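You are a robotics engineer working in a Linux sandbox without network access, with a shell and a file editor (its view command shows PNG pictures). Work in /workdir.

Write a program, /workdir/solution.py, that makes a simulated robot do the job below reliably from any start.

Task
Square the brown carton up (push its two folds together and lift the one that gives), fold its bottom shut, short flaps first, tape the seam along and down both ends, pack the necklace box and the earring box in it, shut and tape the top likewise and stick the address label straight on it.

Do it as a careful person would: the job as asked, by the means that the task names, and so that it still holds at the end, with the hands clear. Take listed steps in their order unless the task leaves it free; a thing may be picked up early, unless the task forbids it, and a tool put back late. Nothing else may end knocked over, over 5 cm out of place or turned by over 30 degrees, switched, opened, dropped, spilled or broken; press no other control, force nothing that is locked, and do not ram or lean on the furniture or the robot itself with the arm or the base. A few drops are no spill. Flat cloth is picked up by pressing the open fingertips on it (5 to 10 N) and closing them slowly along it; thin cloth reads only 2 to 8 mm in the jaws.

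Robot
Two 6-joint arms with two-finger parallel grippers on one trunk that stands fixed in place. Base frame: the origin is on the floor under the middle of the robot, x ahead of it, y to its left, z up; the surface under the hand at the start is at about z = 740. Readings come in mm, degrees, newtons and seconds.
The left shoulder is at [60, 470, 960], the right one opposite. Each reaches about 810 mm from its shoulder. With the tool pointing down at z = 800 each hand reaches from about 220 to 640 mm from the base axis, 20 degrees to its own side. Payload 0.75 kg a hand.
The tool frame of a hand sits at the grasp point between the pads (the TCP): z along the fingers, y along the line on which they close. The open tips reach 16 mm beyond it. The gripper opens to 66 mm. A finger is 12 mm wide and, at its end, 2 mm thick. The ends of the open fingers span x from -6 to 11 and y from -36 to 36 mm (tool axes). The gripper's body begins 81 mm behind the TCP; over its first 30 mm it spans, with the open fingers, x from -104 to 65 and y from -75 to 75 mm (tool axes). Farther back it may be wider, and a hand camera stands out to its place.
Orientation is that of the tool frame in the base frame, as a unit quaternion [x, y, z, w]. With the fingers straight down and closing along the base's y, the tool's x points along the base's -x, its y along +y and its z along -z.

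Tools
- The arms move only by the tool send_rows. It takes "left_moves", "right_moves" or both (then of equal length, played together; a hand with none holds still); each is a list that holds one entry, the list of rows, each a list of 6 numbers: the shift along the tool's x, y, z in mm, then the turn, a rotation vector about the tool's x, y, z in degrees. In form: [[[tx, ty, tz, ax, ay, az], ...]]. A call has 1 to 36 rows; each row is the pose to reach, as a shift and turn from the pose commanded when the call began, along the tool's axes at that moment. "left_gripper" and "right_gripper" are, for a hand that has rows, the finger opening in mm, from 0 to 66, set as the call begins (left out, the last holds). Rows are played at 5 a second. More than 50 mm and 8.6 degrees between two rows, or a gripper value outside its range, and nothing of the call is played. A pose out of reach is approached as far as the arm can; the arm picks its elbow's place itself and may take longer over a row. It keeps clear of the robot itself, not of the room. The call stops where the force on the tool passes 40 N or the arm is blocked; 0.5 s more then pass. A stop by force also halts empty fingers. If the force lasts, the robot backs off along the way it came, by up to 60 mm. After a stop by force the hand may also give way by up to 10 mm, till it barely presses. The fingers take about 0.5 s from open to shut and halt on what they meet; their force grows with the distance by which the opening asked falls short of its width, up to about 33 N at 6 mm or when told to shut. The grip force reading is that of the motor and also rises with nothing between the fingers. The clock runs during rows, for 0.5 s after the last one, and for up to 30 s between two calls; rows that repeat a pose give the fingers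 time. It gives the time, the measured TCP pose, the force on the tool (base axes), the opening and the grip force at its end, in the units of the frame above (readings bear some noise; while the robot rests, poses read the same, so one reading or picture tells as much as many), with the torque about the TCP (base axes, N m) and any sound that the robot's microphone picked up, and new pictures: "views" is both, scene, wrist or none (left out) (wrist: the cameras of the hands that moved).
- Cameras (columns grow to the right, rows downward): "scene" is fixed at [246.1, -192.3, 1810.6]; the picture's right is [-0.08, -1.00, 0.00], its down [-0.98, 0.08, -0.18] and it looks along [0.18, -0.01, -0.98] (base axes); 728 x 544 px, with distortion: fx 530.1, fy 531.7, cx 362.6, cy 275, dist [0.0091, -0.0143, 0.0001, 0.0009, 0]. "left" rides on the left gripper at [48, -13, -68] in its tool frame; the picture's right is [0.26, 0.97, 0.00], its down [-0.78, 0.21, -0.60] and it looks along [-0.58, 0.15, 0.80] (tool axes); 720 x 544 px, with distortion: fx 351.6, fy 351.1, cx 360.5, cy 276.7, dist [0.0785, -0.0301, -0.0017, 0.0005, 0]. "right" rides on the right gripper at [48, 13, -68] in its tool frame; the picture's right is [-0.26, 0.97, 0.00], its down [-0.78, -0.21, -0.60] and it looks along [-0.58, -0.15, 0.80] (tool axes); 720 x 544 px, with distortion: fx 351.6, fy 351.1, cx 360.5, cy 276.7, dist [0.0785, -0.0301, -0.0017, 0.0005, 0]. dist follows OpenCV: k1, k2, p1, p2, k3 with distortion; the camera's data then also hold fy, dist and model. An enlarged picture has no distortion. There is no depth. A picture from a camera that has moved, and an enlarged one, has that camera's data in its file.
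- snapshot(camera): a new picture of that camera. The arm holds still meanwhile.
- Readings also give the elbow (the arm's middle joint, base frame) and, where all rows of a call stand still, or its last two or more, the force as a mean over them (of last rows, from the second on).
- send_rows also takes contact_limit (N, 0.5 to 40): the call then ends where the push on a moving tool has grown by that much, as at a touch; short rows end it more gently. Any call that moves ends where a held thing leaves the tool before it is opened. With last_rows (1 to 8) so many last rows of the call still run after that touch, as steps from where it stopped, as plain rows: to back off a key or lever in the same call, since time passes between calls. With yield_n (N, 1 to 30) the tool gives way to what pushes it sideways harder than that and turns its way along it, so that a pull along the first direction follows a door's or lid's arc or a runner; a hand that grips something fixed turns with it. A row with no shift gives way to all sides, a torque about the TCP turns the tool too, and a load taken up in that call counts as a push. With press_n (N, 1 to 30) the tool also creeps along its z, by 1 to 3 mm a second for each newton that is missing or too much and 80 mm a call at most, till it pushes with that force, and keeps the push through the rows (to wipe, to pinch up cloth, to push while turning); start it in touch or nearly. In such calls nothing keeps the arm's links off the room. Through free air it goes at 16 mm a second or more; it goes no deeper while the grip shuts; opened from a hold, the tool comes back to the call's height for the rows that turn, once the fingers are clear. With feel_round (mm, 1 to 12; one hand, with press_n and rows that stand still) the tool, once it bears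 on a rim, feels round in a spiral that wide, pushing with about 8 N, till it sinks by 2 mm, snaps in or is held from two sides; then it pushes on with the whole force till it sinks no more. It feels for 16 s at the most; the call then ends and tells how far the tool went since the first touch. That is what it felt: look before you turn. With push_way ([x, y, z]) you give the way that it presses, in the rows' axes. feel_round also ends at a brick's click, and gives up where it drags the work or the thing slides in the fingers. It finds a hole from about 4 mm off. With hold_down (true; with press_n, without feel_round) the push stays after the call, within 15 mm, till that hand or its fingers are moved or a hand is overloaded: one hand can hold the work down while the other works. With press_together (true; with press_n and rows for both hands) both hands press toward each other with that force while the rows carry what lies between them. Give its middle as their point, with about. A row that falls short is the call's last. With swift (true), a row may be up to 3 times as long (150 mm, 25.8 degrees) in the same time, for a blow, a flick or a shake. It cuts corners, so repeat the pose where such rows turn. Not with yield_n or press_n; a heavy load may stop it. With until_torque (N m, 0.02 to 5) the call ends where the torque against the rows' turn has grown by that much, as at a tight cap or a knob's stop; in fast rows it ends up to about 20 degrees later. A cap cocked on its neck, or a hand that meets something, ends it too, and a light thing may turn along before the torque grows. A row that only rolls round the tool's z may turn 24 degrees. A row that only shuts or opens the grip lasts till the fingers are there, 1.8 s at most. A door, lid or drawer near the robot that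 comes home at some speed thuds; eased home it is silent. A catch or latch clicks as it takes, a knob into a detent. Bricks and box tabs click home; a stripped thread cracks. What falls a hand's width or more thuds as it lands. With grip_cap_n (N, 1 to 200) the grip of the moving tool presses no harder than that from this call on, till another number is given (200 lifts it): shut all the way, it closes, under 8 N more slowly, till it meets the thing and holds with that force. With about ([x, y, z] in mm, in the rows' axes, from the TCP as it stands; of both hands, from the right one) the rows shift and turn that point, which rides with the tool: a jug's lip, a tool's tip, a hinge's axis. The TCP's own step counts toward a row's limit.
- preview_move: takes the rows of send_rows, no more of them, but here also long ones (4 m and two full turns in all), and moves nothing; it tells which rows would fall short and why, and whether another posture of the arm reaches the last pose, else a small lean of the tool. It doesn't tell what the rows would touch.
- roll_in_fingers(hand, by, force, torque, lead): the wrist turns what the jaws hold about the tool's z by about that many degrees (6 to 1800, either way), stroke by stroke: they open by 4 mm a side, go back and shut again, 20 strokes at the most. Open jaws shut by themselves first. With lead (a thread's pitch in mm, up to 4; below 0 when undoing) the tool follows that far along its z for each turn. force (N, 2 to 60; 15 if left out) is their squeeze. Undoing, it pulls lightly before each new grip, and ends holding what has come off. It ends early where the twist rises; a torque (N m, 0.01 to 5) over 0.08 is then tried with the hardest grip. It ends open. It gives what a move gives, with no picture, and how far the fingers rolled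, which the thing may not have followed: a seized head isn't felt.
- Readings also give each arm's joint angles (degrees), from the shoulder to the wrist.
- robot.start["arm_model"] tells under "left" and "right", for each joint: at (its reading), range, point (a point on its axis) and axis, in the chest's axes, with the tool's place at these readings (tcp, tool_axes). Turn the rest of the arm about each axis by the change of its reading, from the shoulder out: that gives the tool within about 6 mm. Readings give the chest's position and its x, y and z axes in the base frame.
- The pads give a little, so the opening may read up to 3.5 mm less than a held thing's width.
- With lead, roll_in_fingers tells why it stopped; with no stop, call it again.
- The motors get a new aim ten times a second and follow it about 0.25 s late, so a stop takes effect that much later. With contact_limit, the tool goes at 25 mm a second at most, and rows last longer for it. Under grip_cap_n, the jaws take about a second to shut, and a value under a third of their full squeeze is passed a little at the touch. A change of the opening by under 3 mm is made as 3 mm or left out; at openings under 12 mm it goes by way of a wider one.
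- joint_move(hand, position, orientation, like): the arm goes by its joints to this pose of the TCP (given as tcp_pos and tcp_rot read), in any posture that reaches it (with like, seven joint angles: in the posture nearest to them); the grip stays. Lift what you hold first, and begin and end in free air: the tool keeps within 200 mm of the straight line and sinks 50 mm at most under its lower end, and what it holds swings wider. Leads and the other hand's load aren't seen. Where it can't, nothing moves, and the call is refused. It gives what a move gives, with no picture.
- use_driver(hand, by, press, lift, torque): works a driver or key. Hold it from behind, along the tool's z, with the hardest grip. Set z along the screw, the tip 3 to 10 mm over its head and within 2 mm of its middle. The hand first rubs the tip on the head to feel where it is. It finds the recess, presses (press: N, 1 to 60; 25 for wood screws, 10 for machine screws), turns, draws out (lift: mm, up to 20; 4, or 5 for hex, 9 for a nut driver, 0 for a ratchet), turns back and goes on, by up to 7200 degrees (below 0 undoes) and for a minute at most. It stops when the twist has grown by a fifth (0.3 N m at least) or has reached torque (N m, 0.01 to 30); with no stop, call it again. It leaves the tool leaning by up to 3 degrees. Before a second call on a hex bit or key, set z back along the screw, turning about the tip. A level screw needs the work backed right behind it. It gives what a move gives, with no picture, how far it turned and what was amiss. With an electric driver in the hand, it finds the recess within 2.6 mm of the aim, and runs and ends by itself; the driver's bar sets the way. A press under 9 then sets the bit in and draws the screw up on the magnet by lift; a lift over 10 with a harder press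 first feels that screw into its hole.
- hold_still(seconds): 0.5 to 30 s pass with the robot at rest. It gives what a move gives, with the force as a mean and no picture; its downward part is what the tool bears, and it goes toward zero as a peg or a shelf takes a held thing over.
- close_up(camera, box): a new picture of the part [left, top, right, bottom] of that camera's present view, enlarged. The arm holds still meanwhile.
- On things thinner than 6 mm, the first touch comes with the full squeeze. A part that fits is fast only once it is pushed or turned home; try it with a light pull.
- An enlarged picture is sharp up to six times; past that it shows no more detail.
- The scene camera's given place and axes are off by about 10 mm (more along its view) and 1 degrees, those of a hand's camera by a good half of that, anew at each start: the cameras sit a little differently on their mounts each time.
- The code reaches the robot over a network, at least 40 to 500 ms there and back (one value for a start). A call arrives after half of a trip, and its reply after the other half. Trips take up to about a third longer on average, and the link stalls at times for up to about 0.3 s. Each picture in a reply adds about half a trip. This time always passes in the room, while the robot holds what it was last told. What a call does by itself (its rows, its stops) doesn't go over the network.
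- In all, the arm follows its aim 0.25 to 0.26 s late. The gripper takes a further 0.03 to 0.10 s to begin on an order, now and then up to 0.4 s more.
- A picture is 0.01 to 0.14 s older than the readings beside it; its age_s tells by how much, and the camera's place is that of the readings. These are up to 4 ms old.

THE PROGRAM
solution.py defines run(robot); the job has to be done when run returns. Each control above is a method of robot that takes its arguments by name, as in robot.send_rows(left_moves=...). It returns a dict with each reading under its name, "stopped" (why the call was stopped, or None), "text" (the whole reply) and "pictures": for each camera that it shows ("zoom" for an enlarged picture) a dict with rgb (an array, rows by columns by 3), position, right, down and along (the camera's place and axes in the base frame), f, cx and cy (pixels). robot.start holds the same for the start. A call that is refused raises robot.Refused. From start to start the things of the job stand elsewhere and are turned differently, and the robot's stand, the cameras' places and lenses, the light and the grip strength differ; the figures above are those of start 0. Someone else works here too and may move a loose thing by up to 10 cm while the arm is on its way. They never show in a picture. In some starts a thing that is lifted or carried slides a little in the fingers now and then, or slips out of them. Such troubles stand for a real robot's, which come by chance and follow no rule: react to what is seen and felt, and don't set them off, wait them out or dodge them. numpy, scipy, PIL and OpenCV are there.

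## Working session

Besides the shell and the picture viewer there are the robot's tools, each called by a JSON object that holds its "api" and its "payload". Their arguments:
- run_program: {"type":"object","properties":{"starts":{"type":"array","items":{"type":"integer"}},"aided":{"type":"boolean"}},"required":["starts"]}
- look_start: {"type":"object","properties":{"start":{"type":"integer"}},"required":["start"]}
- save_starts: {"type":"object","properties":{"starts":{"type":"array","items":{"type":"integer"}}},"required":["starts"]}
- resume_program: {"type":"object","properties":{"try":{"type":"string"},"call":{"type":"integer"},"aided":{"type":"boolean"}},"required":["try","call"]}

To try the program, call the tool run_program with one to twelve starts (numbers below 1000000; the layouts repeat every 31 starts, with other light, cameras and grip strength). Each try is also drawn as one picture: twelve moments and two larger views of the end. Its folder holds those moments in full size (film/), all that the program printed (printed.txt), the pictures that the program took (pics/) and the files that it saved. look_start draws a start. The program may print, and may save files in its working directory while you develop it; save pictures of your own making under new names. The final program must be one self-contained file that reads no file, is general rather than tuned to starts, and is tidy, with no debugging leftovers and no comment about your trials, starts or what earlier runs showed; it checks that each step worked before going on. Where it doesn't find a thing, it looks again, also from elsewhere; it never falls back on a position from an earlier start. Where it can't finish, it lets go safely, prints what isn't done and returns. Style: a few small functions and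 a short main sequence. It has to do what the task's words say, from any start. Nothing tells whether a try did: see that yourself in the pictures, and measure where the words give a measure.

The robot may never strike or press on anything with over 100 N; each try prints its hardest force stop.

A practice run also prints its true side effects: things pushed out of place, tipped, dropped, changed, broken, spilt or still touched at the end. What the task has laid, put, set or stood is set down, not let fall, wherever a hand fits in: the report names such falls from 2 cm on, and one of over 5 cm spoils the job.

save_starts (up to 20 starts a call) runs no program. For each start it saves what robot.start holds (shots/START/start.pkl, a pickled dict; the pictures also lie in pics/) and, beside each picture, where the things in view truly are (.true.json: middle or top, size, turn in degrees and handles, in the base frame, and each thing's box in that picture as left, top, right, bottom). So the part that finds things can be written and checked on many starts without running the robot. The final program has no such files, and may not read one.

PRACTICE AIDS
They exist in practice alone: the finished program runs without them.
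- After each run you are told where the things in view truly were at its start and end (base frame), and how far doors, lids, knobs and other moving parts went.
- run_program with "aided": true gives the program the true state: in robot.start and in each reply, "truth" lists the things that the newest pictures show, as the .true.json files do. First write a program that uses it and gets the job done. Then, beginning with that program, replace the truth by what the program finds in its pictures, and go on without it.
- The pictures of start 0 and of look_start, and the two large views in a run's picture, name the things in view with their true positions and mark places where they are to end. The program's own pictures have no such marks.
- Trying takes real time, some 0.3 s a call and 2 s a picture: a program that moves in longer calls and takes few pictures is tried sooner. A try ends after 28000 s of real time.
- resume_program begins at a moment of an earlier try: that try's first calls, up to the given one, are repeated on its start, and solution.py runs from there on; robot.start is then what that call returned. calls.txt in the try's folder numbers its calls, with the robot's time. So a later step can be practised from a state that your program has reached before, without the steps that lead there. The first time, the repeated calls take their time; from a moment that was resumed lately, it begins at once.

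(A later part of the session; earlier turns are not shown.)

```bash
cd /workdir; cat src/s8_b_tape.py
```

```text
# ---------------------------------------------------------------- the tape gun

PADS = np.array([4, 0, 8.])
GUN_HELD = Gun().but(centre=PADS + ry(-58) @ [88, 18, 2], R=ry(-58))
AXLE = TOP + 12
WALL = END + 12
WAITING, SHOWING = (190, 105, 0, -150), (70, 120, 45, -150)


def gun_way(gun, raised, lean, height=0, spin=0):
    """The right hand on the handle, with the lying gun raised by so many degrees about its roller."""
    level = rz(gun.yaw)
    R = level @ ry(-lean) @ DOWN @ rz(spin)
    return gun.at(148, -18, 0) + level @ ry(raised) @ [-233, 0, 29] - R @ PADS + Z * (height - 29), R


def drag_gun(job, place, shares=(1,), spins=(0,)):
    """Take the lying gun by its handle and slide it to a place, or a share of the way. Gives it as it then lies."""
    bot = job.bot

    def way(gun, share, spin):
        return [gun_way(step, 0, 0, 0, spin) for step in blend(gun, place, np.linspace(0, share, 4))]

    def planner(gun):
        options = {key: [gun_way(gun, 0, 0, height, key[1]) for height in (100, 35)] + way(gun, *key)
                   for key in itertools.product(shares, spins)}
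        return [Plan('right', options, 66, job.room('tape gun'), cost=lambda share, spin: 25 * (1 - share) + spin / 30)]

    gun, plan = engage(job, 'tape gun', planner)
    bot.go('right', *plan.poses[1:3])
    bot.settle('right')
    bot.grip('right', 0)
    bot.grip('right', 0)
    if not 18 < bot.right.opening < 27:
        raise Trouble('the handle is not between the fingers')
    job.gun_home = job.gun_home or gun
    bot.go('right', *way(gun, *plan.key)[1:], speed=12, turn=4)
    job.things['tape gun'], = blend(gun, place, plan.key[:1])
    return job.things['tape gun']


def release_gun(job, *expected):
    job.bot.grip('right', 66)
    leave(job, ['right'], *expected, height=100)


def move_gun(job, place):
    release_gun(job, drag_gun(job, place, (1, .5, .25), (0, 180)))


def bring_gun(job, place):
    until(job, lambda: near(job.things['tape gun'], place, 25, 12), move_gun, place, tries=5)


def flip_gun(job):
    """Stand a gun that lies on its wrong side up, spin it half round and lay it down again."""
    bring_gun(job, job.raising_place)
    gun = drag_gun(job, job.raising_place)
    steps = ([(15, 20), (30, 45), (42, 48), (62, 28), (62, 28, 30)] + [(62, 0, 60, spin) for spin in range(0, 181, 45)]
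             + [(*step, 180) for step in ((62, 28, 30), (62, 28, 0), (38, 24, 0), (13, 10, 0), (0, 0, 0))])
    job.bot.go('right', *(gun_way(gun, *step) for step in steps), speed=10, turn=4)
    release_gun(job, *gun.placed(np.r_[gun.at(0, -36, 0)[:2], gun.yaw]).variants())


def hanging(gun):
    """The right hand with the gun hanging upright above where it was raised."""
    return gun_way(gun, 66, 56, 105)[0], gun_way(gun, 0, 32)[1]


def take_gun(job):
    """Stand the gun up on its roller, so that it comes to hang in the fingers at a slant."""
    bot = job.bot
    gun = drag_gun(job, job.raising_place)
    steps = (15, 20), (30, 55), (42, 80), (50, 72), (62, 60), (76, 46)
    bot.go('right', *(gun_way(gun, *step) for step in steps), speed=12, turn=4)
    bot.right.held = GUN_HELD
    del job.things['tape gun']
    bot.go('right', gun_way(gun, 76, 46, 45), hanging(gun), speed=10, turn=3)
    roll(job, WAITING, turn=3)


def put_gun_down(job):
    bot, gun = job.bot, Gun().placed(job.raising_place)
    bot.go('right', hanging(gun), gun_way(gun, 62, 66, 40), speed=15, turn=3)
    bot.go('right', gun_way(gun, 62, 66), speed=6)
    bot.right.held, job.things['tape gun'] = None, gun
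    bot.go('right', *(gun_way(gun, *step) for step in ((50, 72), (38, 66), (26, 45), (13, 20), (0, 0))), speed=10, turn=4)
    bot.go('right', *(gun_way(step, 0, 0) for step in blend(gun, job.gun_rest.place)[1:]), speed=12, turn=4)
    release_gun(job, job.gun_rest)


def see_gun_seat(job):
    """See how the gun has slid and turned in the plane between the fingers. It may be pried out of that plane a little."""
    arm = job.bot.right
    job.bot.settle('right')
    gun = arm.held.moved(*arm.pose)
    plane = gun.centre, gun.R @ rx(-90)
    evidences = [evidence.seen_from(*plane) for evidence in job.look_at(gun)]
    gun = gun.seen_from(*plane)
    pried = [gun.but(centre=gun.R @ (rz(angle) - np.eye(3)) @ [88, 18, 0], R=gun.R @ rz(angle)) for angle in (-5, -2.5, 0, 2.5, 5)]
    seen = best_fit(evidences, pried, 25, 15)
    quality, share = judge(evidences, seen.sketch(), seen.place)
    if quality < .3 or share < .75:
        raise Lost('the tape gun is not seen in the hand')
    arm.held = gun.placed(seen.place).moved(*plane).seen_from(*arm.pose)


def seat_gun(job):
    """See the waiting gun's seat. If it hangs too crosswise to resist prying, tip the hand till it swings in."""
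    arm, axis = job.bot.right, job.carton.R
    job.withdraw()
    for friction in (18, 24, 30, None):
        try:
            see_gun_seat(job)
        except Lost:
            roll(job, SHOWING, turn=3)
            see_gun_seat(job)
        roll(job, WAITING, turn=3)
        (p, R), slant = arm.aim, np.degrees(np.arccos(arm.held.R[2, 0]))
        if slant < 39.5 or not friction:
            return
        job.bot.go('right', (p, axis @ rx(34 - slant - friction) @ axis.T @ R), (p, R), turn=3)


def roller_at(carton, held, x, z, tilt, y=0, force=(0, 0), lean=0):
    """Tool pose and load with the roller's axle at x, z of the carton, pushed back by a force along x and z."""
    G, force = carton.R @ rx(lean) @ ry(tilt) @ np.column_stack([-Z, -X, Y]), carton.R @ [force[0], 0, force[1]]
    grip = held.R.T @ (PADS - held.centre)
    lever = G @ (ROLLER - grip)
    prying = (cross(lever, force) + cross(G @ (held.middle - grip), -Z * held.weight)) @ G[:, 2] / 1000
    R = G @ rz(-4.5 * np.tanh(prying / .9) - .3 * prying) @ held.R.T
    return carton.at(x, y, z) - lever - R @ PADS, R, wrench(force, lever + R @ PADS)


def gun_room(carton, *stations):
    return [box.moved(*roller_at(carton, GUN_HELD, *station)[:2]) for station in stations for box in GUN_HELD.boxes() + GRIPPER]


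def roll(job, *stations, **pace):
    """Take the roller through stations, leaning where the arm's reach asks for it. Gives how often tape came off."""
    bot, before = job.bot, len(job.bot.sounds)

    def reachable(station):
        poses = {lean: roller_at(job.carton, bot.right.held, *station, lean=lean) for lean in (0, 2, 4, 6, 9, 12, -3, -6)}
        return poses[min(poses, key=lambda lean: .8 * abs(lean) + overstretch('right', poses[lean], 47)
                         + 20 * lack(joint_margin(inverse('right', poses[lean], bot.right.goal)), 2))]

    bot.go('right', *map(reachable, stations), **pace)
    return bot.sounds[before:].count('rip')


def park_gun(job):
    """Take the gun from wherever it is at the carton to where it waits."""
    arm, carton = job.bot.right, job.carton
    x, y, z = carton.R.T @ (arm.held.moved(*arm.aim).at(*ROLLER) - carton.centre)
    if x > END and y > -100:
        roll(job, (140, z + 3, 46), (145, 40, 36, -130), speed=10, turn=3)
    elif x < END:
        roll(job, (x - 12 * (x < -END), 90, 12, y), speed=10, turn=3)
    roll(job, WAITING, speed=12, turn=3)


def roll_on_wall(job, way, heights, tilt):
    """Run the roller along a short wall, harder each time, till the tape is heard to come off."""
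    heard = 0
    for force in np.array([9.5, 11, 12.5]) + min(job.retries, 3) * .7:
        push = (0, (way * force, 0))
        heard += roll(job, (way * WALL, heights[0], tilt), (way * WALL, heights[0], tilt, *push), speed=5)
        heard += roll(job, (way * WALL, heights[1], tilt, *push), (way * (WALL + 2), heights[1], tilt), speed=4)
        if heard >= 2:
            return
        roll(job, *((way * (WALL + 14), z, tilt) for z in heights[::-1]), speed=8)


def land_roller(job, x, tilt, push):
    """Press the roller on the seam and learn from the arm's give how far the gun stands out of the hand."""
    arm = job.bot.right
    roll(job, (x, AXLE + 8, tilt), speed=8)
    for force in (5, push, push, push):
        roll(job, (x, AXLE, tilt, 0, (0, force)), speed=5)
        early = arm.pose[0][2] - arm.aim[0][2] - 2
        if abs(early) > 3:
            arm.held = arm.held.moved(arm.held.R[:, 0] * early, np.eye(3))
        elif force == push:
            return


def roll_on_top(job, first, last, tilts):
    """Run the roller along the seam, harder each time, till the tape is heard to come off."""
    for push in np.array([10.5, 12.5, 14.5]) + min(job.retries, 2):
        land_roller(job, first, tilts[0], push)
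        if roll(job, (last, AXLE, tilts[1], 0, (0, push)), speed=5) >= 2:
            return
        roll(job, (last, AXLE + 14, tilts[1]), speed=8)


def tape_far_half(job):
    """With the flaps held at the near end, tape from the middle of the seam on and down the far wall."""
    if not job.carton.shut:
        shut_long_flaps(job)
    hold_flaps(job)
    take_gun(job)
    seat_gun(job)
    roll(job, (50, 100, 20, -90), (15, 95, 25), turn=3)
    roll_on_top(job, 15, 100, (25, 28))
    high = (42, 47, 37)[job.retries % 3]
    roll(job, (102, AXLE + 5, 30), (WALL + 4, AXLE + 3, 42), (WALL + 7, high, 50), speed=6, turn=3)
    roll_on_wall(job, 1, (high, 0), 50)
    park_gun(job)
    job.bot.left.busy = False
    if not leave(job, ['left'], job.carton, job.carton.folded(LONG_FLAPS, 43), height=80).shut:
        raise Trouble('the tape does not hold the flaps')


def steady_plan(job, carton):
    """The closed left hand on the flap beside the seam, clear of the gun's way up the near wall."""
    room = job.room() + gun_room(carton, (-140, 0, 0), (-122, 0, 8), (-122, 50, 8))
    return Plan('left', {(x, y, bearing, dip, turn): [tip_at(carton.at(x, y, TOP + z), aimed(carton.yaw + bearing, dip, turn)) for z in (32, 0)]
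                         for x in (-50, -25, 0) for y in (25, 40, 55) for bearing in (-35, -50, -65) for dip in (35, 45, 55)
                         for turn in (0, 90, 180, -90)}, 0, room, cost=lambda x, y, *_: y / 2)


def tape_near_half(job):
    """Tape up the near wall and along the seam, onto the first piece."""
    bot = job.bot
    if not bot.right.held:
        take_gun(job)
    seat_gun(job)
    carton, plan = engage(job, 'carton', lambda carton: [steady_plan(job, carton)])
    bot.go('left', plan.poses[1], speed=6)
    bear_down(job, 20)
    roll(job, (-30, 90, 0, -140), (-155, 70, 0, -60), (-150, 5, 0), turn=3)
    bot.settle('right')
    roll_on_wall(job, -1, (2, 53), 2)
    roll(job, (-134, 55, 2), speed=4)
    bot.left.busy = False
    bot.go('left', plan.poses[0], shifted(plan.poses[0], carton.R @ [-30, 110, 40]), speed=12)
    roll(job, (-135, 100, 8), speed=10)
    job.withdraw()
    with suppress(Lost):
        job.measure(carton)
    roll(job, (-88, 100, 10), speed=10)
    bot.settle('right')
    roll_on_top(job, -88, 30, (10, 15))
    park_gun(job)


def is_taped(carton, views, middle, along):
    """Whether tape is seen all along a stretch of the seam, given by its middle and half its run in the carton's frame."""
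    points = carton.centre + (middle + np.multiply.outer(np.linspace(-1, 1, 9), along)[:, None]
                              + np.multiply.outer([-52, -44, 44, 52, -13, 13], Y)) @ carton.R.T

    def rows(view):
        warmth = np.log(view.sample(points, cv2.GaussianBlur(view.rgb, (0, 0), 1)) + 15.) @ [1, 0, -1]
        in_view = view.sample(points, (~covered(view)).astype(np.uint8)).all(1)
        return in_view & (warmth[:, 4:].min(1) > np.median(warmth[:, :4], 1) + .2)

    return np.any([rows(view) for view in views], 0).all()


def bare_ends(job):
    """The halves of the seam, 1 the far and -1 the near one, that lack tape on top or down their wall."""
    carton, bare = job.carton, []
    if not carton.shut:
        return [1, -1]
    job.withdraw()
    views = [job.bot.view(camera) for camera in ('scene', *SIDE)]
    for way, hand in ((1, 'right'), (-1, 'left')):
        wall = np.array([way * END, 0, 28])
        job.peer(hand, carton.at(*wall), [carton.at(*wall) + rz(turn) @ carton.R @ X * way * 230 + Z * 220 for turn in (0, -20, -35, -50, -65)])
        views.append(job.bot.view(hand))
        if not (is_taped(carton, views, np.array([way * 48, 0, TOP]), X * 48) and is_taped(carton, views[-1:], wall, Z * 16)):
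            bare.append(way)
    return bare


# ---------------------------------------------------------------- the label

def label_grip(label, bearing, dip, turn, gap=0, height=0):
    """The left fingers above and below the free end of a label that lies level."""
    R = label.R @ ry(dip) @ aimed(bearing, 0, turn)
    return tip_at(label.at(-35, -bearing * .3, height) - R[:, 2] * gap, R)


def label_place(carton):
    return Label(carton.at(0, 38, TOP), carton.R)


def laying_plan(job, carton, bearing, turn):
    return Plan('left', {(): [label_grip(label_place(carton), bearing, 24, turn, 0, height) for height in (74, 38, 18, 8)]}, 0, job.room())


def peel_label(job):
    bot = job.bot

    def cost(bearing, turn):
        with suppress(NoWay):
            return lack(laying_plan(job, job.carton, bearing, turn).score, 5) + abs(bearing + 30) / 5
        return np.inf

    def planner(feeder):
        options = {key: [label_grip(feeder, key[0], 15, key[1], *back) for back in ((40, 0), (0, 0), (0, 15), (10, 60))]
                   for key in itertools.product((-45, -30, -15, 0, 15), (90, -90))}
        return [Plan('left', options, 30, job.room(), cost=cost)]

    feeder, plan = engage(job, 'label feeder', planner)
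    bot.go('left', plan.poses[1], speed=6)
    bot.settle('left', .8)
    bot.grip('left', 0)
    bot.left.held, job.label_hold = Label(feeder.centre, feeder.R).seen_from(*bot.left.pose), plan.key
    bot.go('left', plan.poses[2], speed=4)
    bot.go('left', plan.poses[3], speed=8)


def dab_plan(job, label, xs, room):
    return Plan('right', {key: [tip_at(label.at(x, 0, z), aimed(*key)) for x, z in [(xs[0], 33)] + [(x, 3) for x in xs]]
                          for key in itertools.product((20, 40, 60, 80), (60, 70, 80), (0, 90, 180, -90))}, 0, room)


def dab(job, label, plan, x, *stages):
    job.bot.go('right', *(tip_at(label.at(x, 0, z), aimed(*plan.key), Z * force) for z, force in stages), speed=7)


def lay_label(job):
    """Hold the label over its flap, dab its far end down and let go of it."""
    bot, (bearing, turn) = job.bot, job.label_hold
    carton, plan = engage(job, 'carton', lambda carton: [laying_plan(job, carton, bearing, turn)])
    for pose in plan.poses[1:]:
        bot.go('left', pose, speed=5)
        bot.settle('left')
    label, bot.left.held = label_place(carton), None
    job.label = label
    dabs = dab_plan(job, label, [30], job.room() + bulk(bot.left))
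    travel(bot, 'right', dabs.joints[0], job.room(), 0)
    dab(job, label, dabs, 30, (5, 0), (0, 6))
    bot.grip('left', 10)
    back = -label.R @ rz(bearing) @ X
    bot.go('left', shifted(plan.poses[-1], back * 25), speed=4)
    bot.go('left', shifted(plan.poses[-1], back * 70 + Z * 40), speed=8)
    job.withdraw(['left'])
    dab(job, label, dabs, 30, (33, 0))


def press_label(job):
    """Dab the label down from end to end and see that it lies straight."""
    label, xs = job.label, (38, 15, 0, -14, -28, -38)
    plan = dab_plan(job, label, xs, job.room())
    travel(job.bot, 'right', plan.joints[0], job.room(), 0)
    for x in xs:
        dab(job, label, plan, x, (17, 0), (5, 0), (0, 6), (17, 0))
    carton = leave(job, ['right'], job.carton, height=90)
    job.label = job.measure(label_place(carton))
    if not near(job.label, label_place(carton).place, 30, 8):
        raise Trouble('the label is not straight')
```

```bash
cd /workdir; cat src/s6_things.py
```

```text
# ---------------------------------------------------------------- the things of the job

LONG, WIDE, TALL, FLAP, CARD = 210, 150, 101, 75, 3.5
TOP, END = (TALL + CARD) / 2, LONG / 2 + CARD
SHORT_FLAPS, LONG_FLAPS = (0, 2), (1, 3)
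ROLLER = np.array([141.5, -48.5, 0])


class Thing(Box):
    """Something with a level x axis. Its parts, as boxes, and its look are given in its own frame."""
    weight, middle = 0, (0, 0, 0)

    @property
    def place(self):
        return np.r_[self.centre[:2], self.yaw]

    def placed(self, place, lift=0):
        return self.but(centre=np.r_[place[:2], self.centre[2] + lift], R=rz(place[2] - self.yaw) @ self.R)

    def boxes(self):
        return [part.moved(self.centre, self.R) for part in self.parts()]

    def sketch(self, *focus):
        home = self.placed((0, 0, 0))
        return self.look(*focus).moved(home.centre, home.R)

    def shaped(self, evidences):
        """The same, in the shape that fits the views best."""
        return self

    def variants(self):
        """The ways that it may lie after a mishap."""
        return [self]


class Item(Thing):
    """A small box to be packed, with its x along its length."""

    def __init__(self, name, size, colour):
        super().__init__((0, 0, TABLE + size[2] / 2), np.eye(3), size)
        self.name, self.colour = name, colour

    def parts(self):
        return [span(-self.half, self.half)]

    def look(self):
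        a, b, c = self.half - [5, 5, 0]
        lines = box_lines(self.parts()[0]) + rectangle(-a, a, -b, b, c)
        sides = span(-self.half * [1, 1, .5], self.half * [1, 1, .5]).skin(14)
        sides = sides[(np.abs(sides) > self.half - .1).sum(1) == 1]
        return Sketch(self.parts(), lines, [(area(-a, a, -b, b, c), self.colour, .6), (sides, self.colour, .4)], 4)

    def variants(self):
        a, b, c = sorted(2 * self.half, reverse=True)
        return [Item(self.name, size, self.colour).placed(self.place) for size in ((a, b, c), (a, c, b))]


class Label(Thing):
    name = 'label'

    def __init__(self, centre, R):
        super().__init__(centre, R, (90, 60, 0))

    def parts(self):
        return [span(-self.half, self.half)]

    def look(self):
        return Sketch([], rectangle(-45, 45, -30, 30, 0), [(area(-42, 42, -27, 27, 0), 'white', .5)], 4)


class Feeder(Thing):
    """The label feeder, with its origin in the middle of the label and its x from the label's free end inward."""
    name = 'label feeder'

    def __init__(self):
        super().__init__((0, 0, TABLE + 75), np.eye(3), (190, 120, 0))

    def parts(self):
        return [span((-21, -60, -75), (97, 60, 0)), span((-45, -30, -4), (-21, 30, 0))]

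    def look(self):
        body = span((-12, -60, -75), (97, 60, -1))
        rim = np.vstack([area(0, 90, y, y + 16, 0) for y in (-54, 38)] + [area(54, 90, -30, 30, 0)])
        return Sketch([body], box_lines(body) + rectangle(-45, 45, -30, 30, 0) * 2,
                      [(area(-10, 40, -25, 25, 0), 'white', .2), (rim, 'white', -.2)], 4)


class Gun(Thing):
    """The tape gun on its side, with its x from the handle to the roller."""
    name, weight, middle = 'tape gun', 4.5, (10, 0, 0)

    def __init__(self):
        super().__init__((0, 0, TABLE + 29), np.eye(3), (307, 125, 58))

    @property
    def upside_down(self):
        return self.R[2, 2] < -.9

    def parts(self):
        return [span((-153, -30, -17), (-27, -6, 17)), span((-14, -44, -29), (92, 61, 29)), span((90, -60, -29), (153, -20, 29))]

    def look(self):
        handle = span((-153, -30, -15), (-27, -6, 15))
        roll = [Box((39, 8.8, 1), rz(turn), (90, 52, 48)) for turn in (0, 60, 120)]
        rims = [(39, 8.8, 25, 52.5), (39, 8.8, -23, 52.5), (39, 8.8, 25, 36), (*ROLLER[:2], 25, 12, 12), (*ROLLER[:2], -25, 12, 12)]
        faces = [(-90 + x, -18 + 12 * cos(a), 15 * sin(a)) for x in range(-55, 56, 10) for a in (0, 90, 180, 270)]
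        plate = [(x, y, -28) for x, y in ((-36, -32), (98, -43), (141, -53), (147, -43), (70, 26), (-36, 22))]
        sketch = Sketch([handle, span((-36, -36, -28), (76, 22, -26))] + roll,
                        box_lines(handle) + ring(plate) + [line for rim in rims for line in ring(circle(*rim))],
                        [(np.array(faces), 'red', .3), (np.vstack([circle(39, 8.8, z, 26) for z in (25, -23)]), 'red', .3)], 4)
        return sketch.moved(Z * 2, ry(4)) if self.upside_down else sketch

    def variants(self):
        return [Gun().but(R=rx(roll)).placed(self.place) for roll in (0, 180)]


class Carton(Thing):
    """x runs along the seam and z out of the end that is in work. Sides 0 and 2 are the short walls, at +x and -x.

    shear is the angle between the walls; upper and lower are the flaps' angles at +z and -z, 0 when open, 90 when shut.
    """
    name = 'carton'

    def __init__(self):
        super().__init__((0, 0, 0), rx(90), (LONG, WIDE, TALL + 2 * FLAP))
        self.upper, self.lower, self.shear = (0, 0, 0, 0), (0, 0, 0, 0), 2

    @property
    def lying(self):
        return abs(self.R[2, 1]) > .7

    @property
    def shut(self):
        return min(self.upper[1::2]) > 75

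    def folded(self, sides, angle):
        return self.but(upper=tuple(angle if side in sides else old for side, old in enumerate(self.upper)))

    def turned_over(self):
        return self.but(R=rz(self.yaw), upper=(0,) * 4, lower=(90,) * 4).resting()

    def variants(self):
        if self.lower[0]:
            return [self, self.but(upper=(50,) * 4)]
        lying, standing = (self.but(R=rz(self.yaw) @ rx(roll)).resting() for roll in (90, 0))
        if min(self.upper) > 70:
            return [standing, self.but(R=rz(self.yaw) @ rx(-90)).resting(), self.turned_over(), standing.folded(LONG_FLAPS, 30)]
        if self.lying:
            return [lying.but(shear=shear).resting() for shear in (2, 25, 50, 75, 95)] + [standing.but(shear=90)]
        return [standing, standing.but(upper=(50,) * 4), lying]

    def resting(self):
        """The same, on the table."""
        lowest = min(box.centre[2] - np.abs(box.R[2]) @ box.half for box in self.boxes())
        return self.placed(self.place, TABLE - lowest)

    def wall(self, side):
        """A wall's middle, its axes with x outward, and its width, in the carton's frame."""
        short, lean = side in SHORT_FLAPS, self.shear - 90
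        axes = rz(90 * side + lean * short)
        inner = rz(90 * side) @ X * LONG / 2 if short else rz(90 * side + lean) @ X * WIDE / 2
        return inner + axes[:, 0] * CARD / 2, axes, WIDE if short else LONG

    def flap(self, side, angle, end=1):
        """A flap's hinge and its axes, x outward and z toward its free edge, in the carton's frame."""
        middle, axes, _ = self.wall(side)
        return middle + Z * end * (TALL / 2 - CARD * (side in SHORT_FLAPS)), axes @ rx(90 - 90 * end) @ ry(-angle)

    def on_flap(self, side, angle, out, along, up):
        hinge, axes = self.flap(side, angle)
        return self.at(*hinge + axes @ [out, along, up])

    def plate(self, side, angle, end=1):
        hinge, axes = self.flap(side, angle, end)
        return Box(hinge + axes[:, 2] * FLAP / 2, axes, (CARD, self.wall(side)[2] - 6, FLAP))

    def parts(self):
        walls = [Box(*self.wall(side)[:2], (CARD, self.wall(side)[2], TALL - 2 * CARD * (side in SHORT_FLAPS))) for side in range(4)]
        return walls + [self.plate(side, angle, end) for end, angles in ((1, self.upper), (-1, self.lower))
                        for side, angle in enumerate(angles) if angle is not None]

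    def look(self, side=None):
        """The whole carton, or one of its upper flaps."""
        parts = self.parts()
        shown = parts if side is None else [self.plate(side, self.upper[side])]
        spots, rim = np.array(list(itertools.product((-1, 1), (-.6, .6), (-.5, .5)))), np.linspace((0, -1, 1), (0, 1, 1), 20)
        return Sketch(parts, [line for box in shown for line in box_lines(box)],
                      [(np.vstack([box.spots(spots) for box in shown]), 'brown', .25),
                       (np.vstack([box.spots(rim) for box in shown[-8:]]), 'ribbed', .25 if side is None else .6)], 7)

    def racked(self, shear):
        """The same at another shear. Lying, its highest wall stays over where it was."""
        shift = self.R[:, 0] * WIDE / 2 * (cos(self.shear) - cos(shear)) * self.lying
        return self.moved(shift, np.eye(3)).but(shear=shear).resting()

    def shaped(self, evidences):
        shears = np.minimum(self.shear + np.arange(-12, 13, 2), 135) if self.lying else np.arange(81, 99, 1.5)
        cartons = [self.racked(shear) for shear in np.unique(np.where(shears < 20, 2, shears))]
        rows = [scan(evidences, each.sketch(), each.place, (6, 6), 0, 1.5, 1)[0] for each in cartons]
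        carton, row = max(zip(cartons, rows), key=lambda pair: pair[1][3])
        carton = carton.placed(row[:3])
        for side in () if self.lying else LONG_FLAPS if self.shut else range(4):
            def worth(angle):
                sketch = carton.folded([side], angle).sketch(side)
                said = sum(agreement(evidence, sketch, carton.place)[0][0] for evidence in evidences)
                return said / sketch.weights.sum() - .14 * ramp(abs(angle - self.upper[side]), 3, 14)

            angles = np.clip(self.upper[side] + np.arange(-48, 49, 3), -45, 130 if side in SHORT_FLAPS else 92)
            carton = carton.folded([side], max(set(angles), key=worth))
        return carton


def score(evidences, thing):
    sketch = thing.sketch()
    sums = [agreement(evidence, sketch, thing.place) for evidence in evidences]
    return sum(total[0] for total, _ in sums) / sum(weight for _, weight in sums)


def fit(evidences, guess, reach, turn):
    """The thing near the guess, in place and shape, that fits the views best."""
    rough = guess.placed(locate(evidences, guess.sketch(), guess.place, reach, turn))
    thing = rough.shaped(evidences)
    if thing is rough:
        return thing
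    again = thing.placed(locate(evidences, thing.sketch(), thing.place, 25, 4))
    if norm(again.place[:2] - thing.place[:2]) > 3:
        again = again.but(upper=guess.upper).shaped(evidences)
        again = again.placed(locate(evidences, again.sketch(), again.place, 5, 3))
    return again
```

```bash
cd /workdir; cat src/s8_a_carton.py
```

```text
# ---------------------------------------------------------------- where to work

SWINGS = (-12, 0, 12, 24)


def clearance(things, room):
    return gaps(skin([box for thing in things for box in thing.boxes()], 40), room).min()


def elbow_room(hand, pose, opening, room, touching=False):
    """How far a hand in the pose keeps from the room, less what it lacks in reach and in its joints' play."""
    return max((min(30, clearances(hand, q, opening, room, None, touching).min()) - lack(q[2], 30)
                - 3 * lack(min(joint_margin(q), q[4] - 10), 12) for q in postures(hand, *pose[:2])[:1]), default=-99)


def blend(thing, place, shares=(0, .33, .66, 1), lift=0):
    """The thing on its way to a place."""
    step = np.r_[place[:2] - thing.place[:2], wrap(place[2] - thing.yaw)]
    return [thing.placed(thing.place + step * share, lift) for share in shares]


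def near(thing, place, within, turn):
    return norm(thing.place[:2] - place[:2]) < within and abs(wrap(thing.yaw - place[2])) < turn


def cheapest(cost, ideal, weights, *ranges):
    """The place (x, y, yaw) from the ranges with the least sum of its cost and its weighted distance from the ideal."""
    places = np.array(list(itertools.product(*ranges)), float)
    distances, best = np.abs(places - ideal) @ weights, (np.inf, None)
    for k in np.argsort(distances):
        if distances[k] < best[0]:
            best = min(best, (distances[k] + cost(places[k]), k))
    return places[best[1]]


def choose_places(job):
    """Places for squaring the carton, for folding and taping it, for turning it over and for raising the tape gun."""
    flat, gun = job.carton, job.things['tape gun']
    job.gun_rest = gun.placed((job.front + 250, job.left_edge - 925, 0))
    stays = job.things['label feeder'].boxes() + job.gun_rest.boxes() + [job.leaflet]
    erect = flat.but(shear=90, R=np.eye(3)).resting()
    turns = somersault(erect.folded(range(4), 90))

    def squaring(place):
        carton = flat.placed(place)
        left = min(3 * lack(min(elbow_room('left', anchor(carton, swing, 18, 0, up), 0, stays + [PLATFORM]) for up in (0, 50)), 12)
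                   + 2 * overstretch('left', anchor(carton, swing, 0, 0), 52) for swing in SWINGS[:3])
        return (left + 3 * lack(elbow_room('right', notch(carton, 2, 12), 66, stays), 12) + 4 * lack(clearance([carton, sheared(carton, 135)], stays), 20)
                + 2 * lack(anchor(carton, 0, 0, 0)[0][0], job.front + 30) + 2 * lack(place[0], job.front + 100)
                + 2 * lack(720, norm(carton.at(-150, 0, 100)[:2] - shoulder('left')[:2])))

    def working(place):
        return 3 * lack(clearance([erect.placed(place)], stays), 40) + 3 * lack(place[0], job.front + 70)

    def packing(place):
        return working(place) + 4 * lack(622, norm(place[:2] - shoulder('left')[:2]))

    def turning(place):
        steps = [step.placed(place) for step in turns[::2]]
        hands = [elbow_room(hand, spindle(step, hand, 1, 0, 20), 66 * (hand == 'right'), stays) for hand in SIDE for step in steps[::5]]
        return 3 * lack(clearance(steps, stays), 25) + 3 * lack(min(hands), 10) + 3 * lack(place[0], job.front + 55)

    def raising(place):
        return 4 * lack(clearance([gun.placed(place)], [job.leaflet]), 25) + lack(place[0], job.front + 150)

    job.squaring_place = cheapest(squaring, (465, -200, -90), (.4, .1, .6), range(405, 501, 15), range(-360, -60, 10), range(-100, -59, 10))
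    if near(flat, np.array([462, -220, -88]), 150, 13) and 425 < flat.place[0] < 500 and squaring(flat.place) < 10:
        job.squaring_place = flat.place
    job.bottom_place = cheapest(working, (395, -85, -50), (1, .7, 4), range(355, 446, 10), range(-145, -20, 10), (-58, -50))
    job.top_place = cheapest(packing, (395, -40, -50), (1, .7, 4), range(345, 446, 10), range(-100, 0, 10), (-58, -50))
    job.turning_place = cheapest(turning, (410, -90, -86), (1, .3, 3), range(365, 456, 15), range(-210, -20, 15), (-86, -78))
    job.raising_place = cheapest(raising, (470, -460, 32), (1, 1, 1), range(410, 531, 15), range(-520, -440, 20), [32])
    square, turned = flat.placed(job.squaring_place), [step.placed(job.turning_place) for step in turns]
    hands = [('left', anchor(square, 6, 10, 0), 0), ('right', notch(square, 2, 12), 66),
             ('left', spindle(turned[-1], 'left', 1, 0, 20), 0), ('right', spindle(turned[-1], 'right', 1, 0, 20), 66)]
    cartons = blend(flat, job.squaring_place)[1:] + [sheared(square, 135)] + turned
    boxes = [box for hand, pose, opening in hands for q in postures(hand, *pose[:2])[:1] for box in arm_boxes(hand, q, opening)]
    job.keep_out = ([box.grown(15) for box in boxes + [box for carton in cartons for box in carton.boxes()]]
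                    + [erect.placed(place).grown(45) for place in (job.bottom_place, job.top_place, job.turning_place)])


# ---------------------------------------------------------------- the two small boxes

def item_grip(item, height=0, lean=16):
    return item.at(-4, 0, item.half[2] - 1) + Z * height, item.R @ aimed(0, 90 - lean)


def pick_item(job, name, leans=(16,)):
    bot = job.bot

    def planner(item):
        options = {(turn, lean): [item_grip(item.placed(item.place + [0, 0, turn]), height, lean) for height in (70, 28, 0)]
                   for turn in (0, 180) for lean in leans}
        return [Plan('left', options, 66, job.room(name), cost=lambda _, lean: lean / 2)]

    item, plan = engage(job, name, planner)
    bot.go('left', plan.poses[1])
    bot.settle('left')
    if not near(job.measure(item), item.place, 10, 6):
        raise Lost(f'the {name} has moved')
    bot.go('left', plan.poses[2], speed=8)
    bot.grip('left', 0, 12)
    if abs(bot.left.opening + 1 - 2 * item.half[1]) > 5:
        raise Trouble(f'the {name} is not between the fingers')
    item = job.things.pop(name).placed(item.place + [0, 0, plan.key[0]])
    bot.left.held = item.seen_from(*bot.left.pose)
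    bot.go('left', plan.poses[0])


def holding(held, thing, height=0):
    """Tool pose that brings what is held to where the thing is, or above it."""
    R = thing.R @ held.R.T
    return thing.centre + Z * height - R @ held.centre, R


def set_item_down(job):
    """Stand the box that the left hand holds on a free part of the table."""
    bot, held = job.bot, job.bot.left.held
    item = held.but(centre=Z * (TABLE + held.half[2]), R=np.eye(3))
    room = job.room()
    things = [box for thing in job.things.values() for box in thing.boxes()]

    def cost(place):
        there = item.placed(place)
        corners = there.skin()
        tight = (lack(clearance([there], job.keep_out), 5) + lack(clearance([there], things), 25)
                 + lack(corners[:, 0].min(), job.front - 8) + lack(job.left_edge + 15, corners[:, 1].max()))
        return 4 * tight + 2 * lack(min(elbow_room('left', pose, 66, room, True) for pose in (item_grip(there), holding(held, there))), 8)

    item = item.placed(cheapest(cost, (job.front + 110, job.left_edge - 50, -45), (.05, .05, .02),
                                range(job.front + 20, 660, 20), range(0, job.left_edge, 15), (45, 0, -45, -90, -135)))
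    plan = Plan('left', {(): [holding(held, item, height) for height in (70, 20, 0)]}, 50, room)
    travel(bot, 'left', plan.joints[0], room)
    bot.go('left', plan.poses[1])
    bot.settle('left')
    bot.go('left', plan.poses[2], speed=5)
    bot.grip('left', 66)
    bot.left.held = None
    leave(job, ['left'], item)


def clear_the_way(job):
    """Move the tape gun and the small boxes aside if they lie where the carton or the hands will need room."""
    if clearance([job.things['tape gun']], job.keep_out) < 0:
        bring_gun(job, job.gun_rest.place)
    job.gun_rest = job.things['tape gun']
    for name in sorted((item.name for item in ITEMS), key=lambda name: -job.things[name].centre[1]):
        if clearance([job.things[name]], job.keep_out) < -4:
            pick_item(job, name, (16, 32, 45))
            set_item_down(job)


def pack_item(job, name, side):
    """Lay a box in the carton beside the seam. It goes in tilted, so that the gripper clears the flaps."""
    bot = job.bot
    pick_item(job, name)
    held = bot.left.held

    def inside(carton):
        height = 2 * CARD + 1 + held.half[1] * sin(16) + held.half[2] * cos(16)
        return held.but(centre=carton.at(0, side * 29, height - TOP), R=carton.R @ rx(side * 16))

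    def planner(carton):
        p, R = holding(held, inside(carton))
        poses = [(p + Z * 185, R @ ry(-14))] + [(p + Z * height, R) for height in (120, 40, 0)]
        return [Plan('left', {(): poses}, 50, job.room())]

    carton, plan = engage(job, 'carton', planner)
    bot.go('left', plan.poses[1])
    bot.settle('left')
    bot.go('left', *plan.poses[2:], speed=8)
    bot.grip('left', 60)
    bot.left.held = None
    p, R = plan.poses[-1]
    bot.go('left', (p - R[:, 2] * 15, R), plan.poses[2], plan.poses[0], speed=10)
    job.withdraw()
    find_item(job, held.placed(job.measure(carton).place))
    if name not in job.packed:
        raise Lost(f'the {name} is not in the carton')


def shows_on_floor(job, colour):
    """Whether a fair patch of the colour is seen inside the carton."""
    carton = job.carton
    floor = carton.centre + area(-90, 90, -60, 60, 2 * CARD + 30 - TOP, 4) @ carton.R.T
    for view in (evidence.view for evidence in job.look_at(carton)):
        points = floor[in_sight(view.eye[0], floor, carton.boxes())]
        if len(points) and (view.sample(points[None], colour_maps(view.rgb)[colour]) > .8).sum() * 16 > 700:
            return True
    return False


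def find_item(job, item):
    """See whether a box lies in the carton, or else where."""
    open_top = job.carton.lower[0]
    if not (open_top and shows_on_floor(job, item.colour)):
        inside = job.find(item).seen_from(job.carton.centre, job.carton.R).centre
        if not open_top or (np.abs(inside) > job.carton.half).any():
            return
    job.packed.add(item.name)
    job.things.pop(item.name, None)


# ---------------------------------------------------------------- squaring the carton and standing it up

def drag_flat(job, share=1):
    """Slide the flat carton to its place under two pressing fingertips, or as far as they reach."""
    bot, force = job.bot, 7

    def press(carton, hand, x, z, dip, roll, height=0, force=0):
        point = np.r_[carton.at(x, 0, z)[:2], TABLE + 10 + height]
        return tip_at(point, aimed(heading(job.carton.at(x, 0, z) - shoulder(hand)), dip, roll), Z * force)

    def way(carton):
        return blend(carton, job.squaring_place, np.linspace(0, share, 4))

    def planner(carton):
        return [Plan(hand, {key: [press(carton, hand, *key, 40)] + [press(step, hand, *key) for step in way(carton)]
                            for key in itertools.product(xs, (-30, 30, -100, 100), (90, 75, 60, 50, 42), (0, 90, -90))},
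                     0, job.room('carton'), cost=lambda x, z, dip, roll: (90 - dip) * (.3 if roll else .5) + abs(z) / 10)
                for hand, xs in (('left', (-150, -90, -50)), ('right', (150, 110)))]

    try:
        carton, *plans = engage(job, 'carton', planner)
    except NoWay:
        if share < .4:
            raise
        return drag_flat(job, share * .55)
    steps = way(carton)
    for part, *bearing in ((steps[:1], 2, 0), (steps[:1], 0, force), (steps[1:], 0, force), (steps[-1:], 0, 0)):
        bot.follow({plan.hand: [press(step, plan.hand, *plan.key, *bearing) for step in part] for plan in plans},
                   speed=7, turn=3)
    return leave(job, SIDE, steps[-1], height=50)


def fold_frame(carton):
    """Middle of the lowest wall of a lying carton, on the table, and the way along it."""
    along = carton.R[:, 0]
    return np.r_[carton.centre[:2], TABLE] - along * WIDE / 2 * cos(carton.shear) + carton.R[:, 2] * 30, along


def sheared(carton, shear):
    """A lying carton at another shear, with its lowest wall where it was."""
    return carton.moved(carton.R[:, 0] * WIDE / 2 * (cos(shear) - cos(carton.shear)), np.eye(3)).but(shear=shear).resting()


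def anchor(carton, swing, gap, force, height=0):
    """Left fingertips against the lower left fold. While they push, they also bear on the table."""
    origin, along = fold_frame(carton)
    way = rz(swing) @ along
    return tip_at(origin - along * (LONG / 2 + 1 + gap) + Z * (height + 1), frame(way - Z, way), Z * 4 * (force > 0) - along * force)


def notch(carton, angle, gap=0, push=0, down=0):
    """Right hand, open, with the tip of its outer finger in the right fold, which has come round by the angle."""
    origin, along = fold_frame(carton)
    outward = along * cos(angle) + Z * sin(angle)
    point = origin + along * (LONG / 2 + gap) + Z * CARD + outward * WIDE
    return tip_at(point, frame(-along * sin(27) - Z * cos(27), -along), along * push + outward * down, -33)


def lift_fold(bot, left, right, angles, speed, most=16):
    pushes = np.interp(angles, (15, 40, 90), (most, 7, 3))
    bot.follow({'left': [left(0, max(push, 7)) for push in pushes],
                'right': [right(angle, 0, push) for angle, push in zip(angles, pushes)]}, speed=speed)


def opens(bot, left, right, first, push):
    """Push the folds together and lift the right one a little. If they don't come nearer as they should, go back."""
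    bot.follow({'left': [left(14, 0, 8), left(9, .1)], 'right': [right(first, gap) for gap in (22, 6)]}, speed=6)
    bot.settle('right', .7)
    bot.follow({'left': [left(0, 4)], 'right': [right(first, 0, 1)]}, speed=3)
    bot.left.stand()
    if first > 2:
        return True
    lift_fold(bot, left, right, (2, 5, 10, 15), 4, push)
    lift_fold(bot, left, right, (22, 31), 8, push)
    if abs(norm(bot.left.pose[0] - bot.right.pose[0]) - norm(bot.left.aim[0] - bot.right.aim[0])) < 7:
        return True
    lift_fold(bot, left, right, (22, 15, 7), 8, push)
    bot.follow({'left': [left(20, 0, 8)], 'right': [right(7, 25)]}, speed=6)
    return False


def square_up(job):
    """Push the folds together and lift the right one round, well past square, since the card springs back."""
    bot = job.bot

    def planner(carton):
        first, room = max(2, carton.shear - 5), job.room('carton')
        lefts = {(swing,): [anchor(carton, swing, 20, 0, 50), anchor(carton, swing, 9, 0)] for swing in SWINGS}
        rights = [shifted(notch(carton, first, 15), Z * 50)] + [notch(carton, angle, 15) for angle in (first, 45, 90, 140)]
        return [Plan('left', lefts, 0, room, cost=lambda swing: abs(swing) / 4 + overstretch('left', anchor(carton, swing, 0, 0), 52)),
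                Plan('right', {(): rights}, 66, room)]

    def left(*how):
        return shifted(anchor(carton, *plan.key, *how), Z * bot.left.felt)

    def right(*how, height=0):
        return shifted(notch(carton, *how), Z * (bot.right.felt + height))

    carton, plan, _ = engage(job, 'carton', planner)
    first = max(2, carton.shear - 5)
    if first == 2:
        bot.feel_table('left', anchor(carton, *plan.key, 14, 0))
        bot.feel_table('right', shifted(notch(carton, 2, 15), Z * -7.8))
    if not any(opens(bot, left, partial(right, height=height), first, push) for height, push in ((0, 16), (-1.5, 18), (1.5, 20), (-3, 20))):
        raise Trouble('the carton does not open')
    lift_fold(bot, left, right, [angle for angle in range(40, 90, 10) if angle > first] + [90], 10)
    bot.go('right', right(90, 0, 0, 8))
    bot.go('left', left(15, 0, 10), left(25, 0, 60), left(80, 0, 130))
    bot.go('right', *(right(angle, 0, 0, 8) for angle in range(100, 141, 10)), speed=8)
    bot.wait(5)
    bot.go('right', *(right(angle, 0, 0, (angle - 90) / 10) for angle in (130, 120, 110)), speed=8)
    bot.go('right', right(110, height=30), speed=8)
    leave(job, ['right'], *(sheared(carton, shear) for shear in (92, 66, 40, 2)), height=40)


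def flap_grip(carton, side, depth, along, slant, flip):
    """Jaws on the free edge of a long flap."""
    hinge, axes = carton.flap(side, carton.upper[side])
    return carton.at(*hinge + axes @ [0, along, FLAP - depth]), carton.R @ axes @ rx(slant) @ frame(-Z, X * flip)


def move_by_flap(job, side, ways, slants):
    """Take the carton by a long flap with the right hand and move it along the best of the ways."""
    bot = job.bot

    def planner(carton):
        room, options = job.room('carton'), {}
        for way in ways(carton):
            tight = 2 * lack(clearance(way[1:-1], room[len(SURROUNDINGS):]), 20)
            for key in itertools.product((0, -20), slants, (1, -1)):
                options[(tight, way[-1], *key)] = ([flap_grip(way[0], side, -25, *key)] + [flap_grip(step, side, 11, *key) for step in way]
                                                   + [flap_grip(way[-1], side, -30, *key)])
        return [Plan('right', options, 44, room, cost=lambda tight, *_: tight)]

    carton, plan = engage(job, 'carton', planner)
    bot.go('right', plan.poses[1], speed=8)
    bot.settle('right')
    bot.grip('right', 0)
    if not 1 < bot.right.opening < 6:
        raise Trouble('the flap is not between the fingers')
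    bot.go('right', *plan.poses[2:-2], speed=12)
    bot.go('right', plan.poses[-2], speed=6)
    bot.grip('right', 30)
    bot.go('right', plan.poses[-1], speed=10)
    leave(job, ['right'], plan.key[1], height=30)


def stand_up(job):
    """Tip the lying carton onto its top flaps."""
    def ways(carton):
        for x, y in itertools.product({max(x, job.front + 70) for x in (385, 415)}, (-110, -160, -220, -280)):
            yield [step.but(R=step.R @ rx(-angle)).placed(step.place, lift).folded([1], bend) for angle, lift, bend in
                   ((0, 0, -8), (10, 55, -4), (25, 100, 0), (45, 120, 0), (65, 120, 0), (90, 100, 0), (90, 47, 0))
                   for step in blend(carton, np.array([x, y, max(carton.yaw, -88)]), [angle / 90])]

    move_by_flap(job, 1, ways, (-20, -10, 0, 10, 20))


def carry(job, place):
    move_by_flap(job, 3, lambda carton: [[carton] + blend(carton, place, lift=22) + [carton.placed(place)]], (-10, 0, 10, 20))


# ---------------------------------------------------------------- moving the carton between two hands

def clasp(job, way, grasp, keys, openings):
    """Press on both short walls and move the carton through the poses of a way."""
    bot = job.bot

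    def planner(carton):
        steps = way(carton)
        stages = [(steps[0], 20)] + [(step, 0) for step in steps] + [(steps[-1], 20)]
        rooms = [job.room('carton') + step.boxes() for step, _ in stages]
        return [Plan(hand, {key: [grasp(step, hand, *key, gap) for step, gap in stages] for key in keys[hand]},
                     openings[hand], rooms) for hand in SIDE]

    carton, *plans = engage(job, 'carton', planner)
    steps = way(carton)
    for part, gap, force, speed in ((steps[:1], 3, 0, 6), (steps[:1], 0, 12, 6), (steps[1:-1], 0, 12, 9),
                                    (steps[-1:], 0, 12, 6), (steps[-1:], 0, 0, 6), (steps[-1:], 20, 0, 8)):
        bot.follow({plan.hand: [grasp(step, plan.hand, *plan.key, gap, force) for step in part] for plan in plans},
                   speed=speed, turn=4)
    return steps[-1]


def on_end(carton, hand, R, z, gap, force):
    outward = -SIDE[hand] * carton.R[:, 0]
    return tip_at(carton.at(0, 0, z) + outward * (END + gap), R, outward * force)


def slide_shut(job, place):
    """Carry the carton level when its flaps give no hold."""
    def grasp(carton, hand, slant, roll, gap, force=0):
        return on_end(carton, hand, aimed(carton.yaw + 180 * (hand == 'right') + slant[0], slant[1], roll), -5, gap + 3, force)

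    slants = {'left': ((-40, 35), (-14, 60), (-25, 13), (0, 10)), 'right': ((-20, 35), (0, 60), (-20, 13), (0, 10))}
    keys = {hand: list(itertools.product(slants[hand], (0, 180))) for hand in SIDE}
    end = clasp(job, lambda carton: [carton] + blend(carton, place, lift=20) + [carton.placed(place)], grasp, keys,
                {'left': 0, 'right': 0})
    leave(job, SIDE, end)


def somersault(carton):
    """The carton, standing or lying on its side, on its way till it stands upside down."""
    first = 90 * carton.lying
    stages = ((20, 18), (45, 20), (70, 40), (90, 60), (110, 50), (135, 35), (160, 30), (180, 25), (180, 0))
    return [carton.but(R=carton.R @ rx(first - angle)).resting().moved(Z * lift, np.eye(3))
            for angle, lift in ((first, 0), (first, 15)) + stages[3 * carton.lying:]]


def spindle(carton, hand, flip, roll, gap, force=0):
    """The left fingertips as a fixed point to turn about; the open right hand as a chuck that turns the carton."""
    if hand == 'left':
        return on_end(carton, hand, aimed(carton.yaw, 13, roll), -13, gap + 3, force)
    tilt = np.interp(carton.R[2, 2], (-1, -.9, .7, 1), (-10, -4, 3, 15))
    return on_end(carton, hand, carton.R @ ry(-tilt) @ frame(-X, Y * flip), -13, gap + 5 * abs(sin(tilt)), force)


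def turn_over(job):
    keys = {'left': [(1, 0), (1, 180)], 'right': [(1, 0), (-1, 0)]}
    end = clasp(job, somersault, spindle, keys, {'left': 0, 'right': 66})
    leave(job, SIDE, *end.but(R=rz(end.yaw)).variants()[2::-1])


# ---------------------------------------------------------------- folding the flaps

def push_plan(job, carton, hand, side, stages, bearings, dips, room=()):
    """Closed fingertips through stages (the flap's angle; out, along and up on it), clear of the other hand's half."""
    outward = carton.R @ carton.wall(side)[1][:, 0]
    room = job.room('carton') + [Box(carton.centre - outward * 100 + Z * 200, frame(outward, Z), (260, 400, 200)), *room]
    first, last = stages[0][0], stages[-1][0]
    options = {(bearing, dip, roll): [tip_at(carton.on_flap(side, *stage), aimed(
        heading(-outward) + bearing, dip[0] + (dip[1] - dip[0]) * (stage[0] - first) / (last - first), roll)) for stage in stages]
        for bearing in bearings for dip in dips for roll in (0, 90, 180, -90)}
    return Plan(hand, options, 0, [room + carton.folded([side], stage[0]).boxes() for stage in stages])


def fold_plan(job, carton, hand, side, last, along=0, room=()):
    angles = np.linspace(min(carton.upper[side], 45), last, 8)
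    stages = [(angles[0], 27, along, 55)] + [(angle, CARD / 2, along, 55) for angle in angles]
    dips = ((45, 60), (55, 70), (60, 80)) if last > 100 else ((35, 45), (45, 55), (55, 65))
    return push_plan(job, carton, hand, side, stages, (-40, -20, 0, 20, 40, 55, 70), dips, room)


def fold_short_flaps(job):
    carton, *plans = engage(job, 'carton', lambda carton: [fold_plan(job, carton, 'left', 2, 122), fold_plan(job, carton, 'right', 0, 122)])
    push_flaps(job, plans)
    leave(job, SIDE, carton.folded(SHORT_FLAPS, 62), height=80)


def crimp(job, side):
    """Squeeze a short flap down toward its wall till the crease has set."""
    bot = job.bot

    def planner(carton):
        Q = carton.R @ rz(90 * side)
        options = {(y, lean, flip): [tip_at(carton.centre + Q @ [x, y, z], Q @ frame(-Z, X * flip) @ ry(-lean))
                                     for x, z in ((98, 109), (94, 16), (102, 16))]
                   for y in (-20, 0, 20) for lean in (0, 10, 20, -10, -20) for flip in (1, -1)}
        return [Plan('right', options, 66, job.room('carton') + carton.folded([side], None).boxes())]

    carton, plan = engage(job, 'carton', planner)
    bot.go('right', *plan.poses[1:], speed=10)
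    with suppress(Dropped):
        bot.grip('right', 14)
    bot.wait(12)
    bot.grip('right', 66)
    leave(job, ['right'], carton.folded([side], 88), height=95)


def spread_long_flaps(job):
    """Bend the long flaps outward, to make room for the gripper."""
    def planner(carton):
        return [push_plan(job, carton, hand, side, [(first, -24, 0, 105), (first, -24, 0, 58)] + [
            (angle, -10, 0, 58) for angle in np.linspace(first, -48, 4)[1:]], range(-90, 91, 30), ((55, 55), (65, 65), (75, 75)))
            for hand, side in zip(SIDE, LONG_FLAPS) for first in [carton.upper[side]]]

    carton, *plans = engage(job, 'carton', planner)
    push_flaps(job, plans)
    job.bot.follow({plan.hand: [shifted(plan.poses[-1], Z * 50 - carton.R[:, 1] * SIDE[plan.hand] * 12)] for plan in plans}, speed=10)
    leave(job, SIDE, carton.folded(LONG_FLAPS, -15), height=30)


def bear_down(job, force):
    """Have the left hand press on the carton where it is, and stay there."""
    p, R = job.bot.left.aim
    job.bot.go('left', (p, R, wrench(Z * force, R @ [4, 0, 16])), speed=4)
    job.bot.left.busy = True


def seam_plan(job, carton):
    """The open left hand comes in over the flap that has sprung up and lands astride the seam, clear of the gun's way."""
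    carton = carton.folded(range(4), 90)
    room = job.room('carton') + carton.boxes() + gun_room(carton, (15, 66, 25), (15, 110, 25))
    return Plan('left', {(bearing, dip, roll): [tip_at(carton.at(-70, y, TOP + z), aimed(carton.yaw + bearing, dip, roll))
                                                for y, z in ((16, 77), (16, 47), (8, 22), (0, 0))]
                         for bearing in (0, -15, -30) for dip in (38, 45, 52, 60) for roll in (0, 180)}, 66, room)


def shut_long_flaps(job):
    """Fold both long flaps and leave the right hand on its own."""
    def planner(carton):
        return [fold_plan(job, carton, 'left', 1, 92), fold_plan(job, carton, 'right', 3, 92, 12, seam_plan(job, carton).boxes())]

    carton, *plans = engage(job, 'carton', planner)
    push_flaps(job, plans)
    job.bot.right.busy = True
    rise(job.bot, ['left'], 80)
    job.things['carton'] = carton.folded([0, 2, 3], 90).folded([1], 45)


def hold_flaps(job):
    """Leave the left hand holding both long flaps shut."""
    bot = job.bot
    carton, plan = engage(job, 'carton', lambda carton: [seam_plan(job, carton)])
    bot.go('left', *plan.poses[1:], speed=8)
    bear_down(job, 13)
    hands, bot.right.busy = ['right'] * bot.right.busy, False
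    if not leave(job, hands, carton.folded(range(4), 90), height=80).shut:
        raise Trouble('the long flaps do not stay shut under the hand')
```

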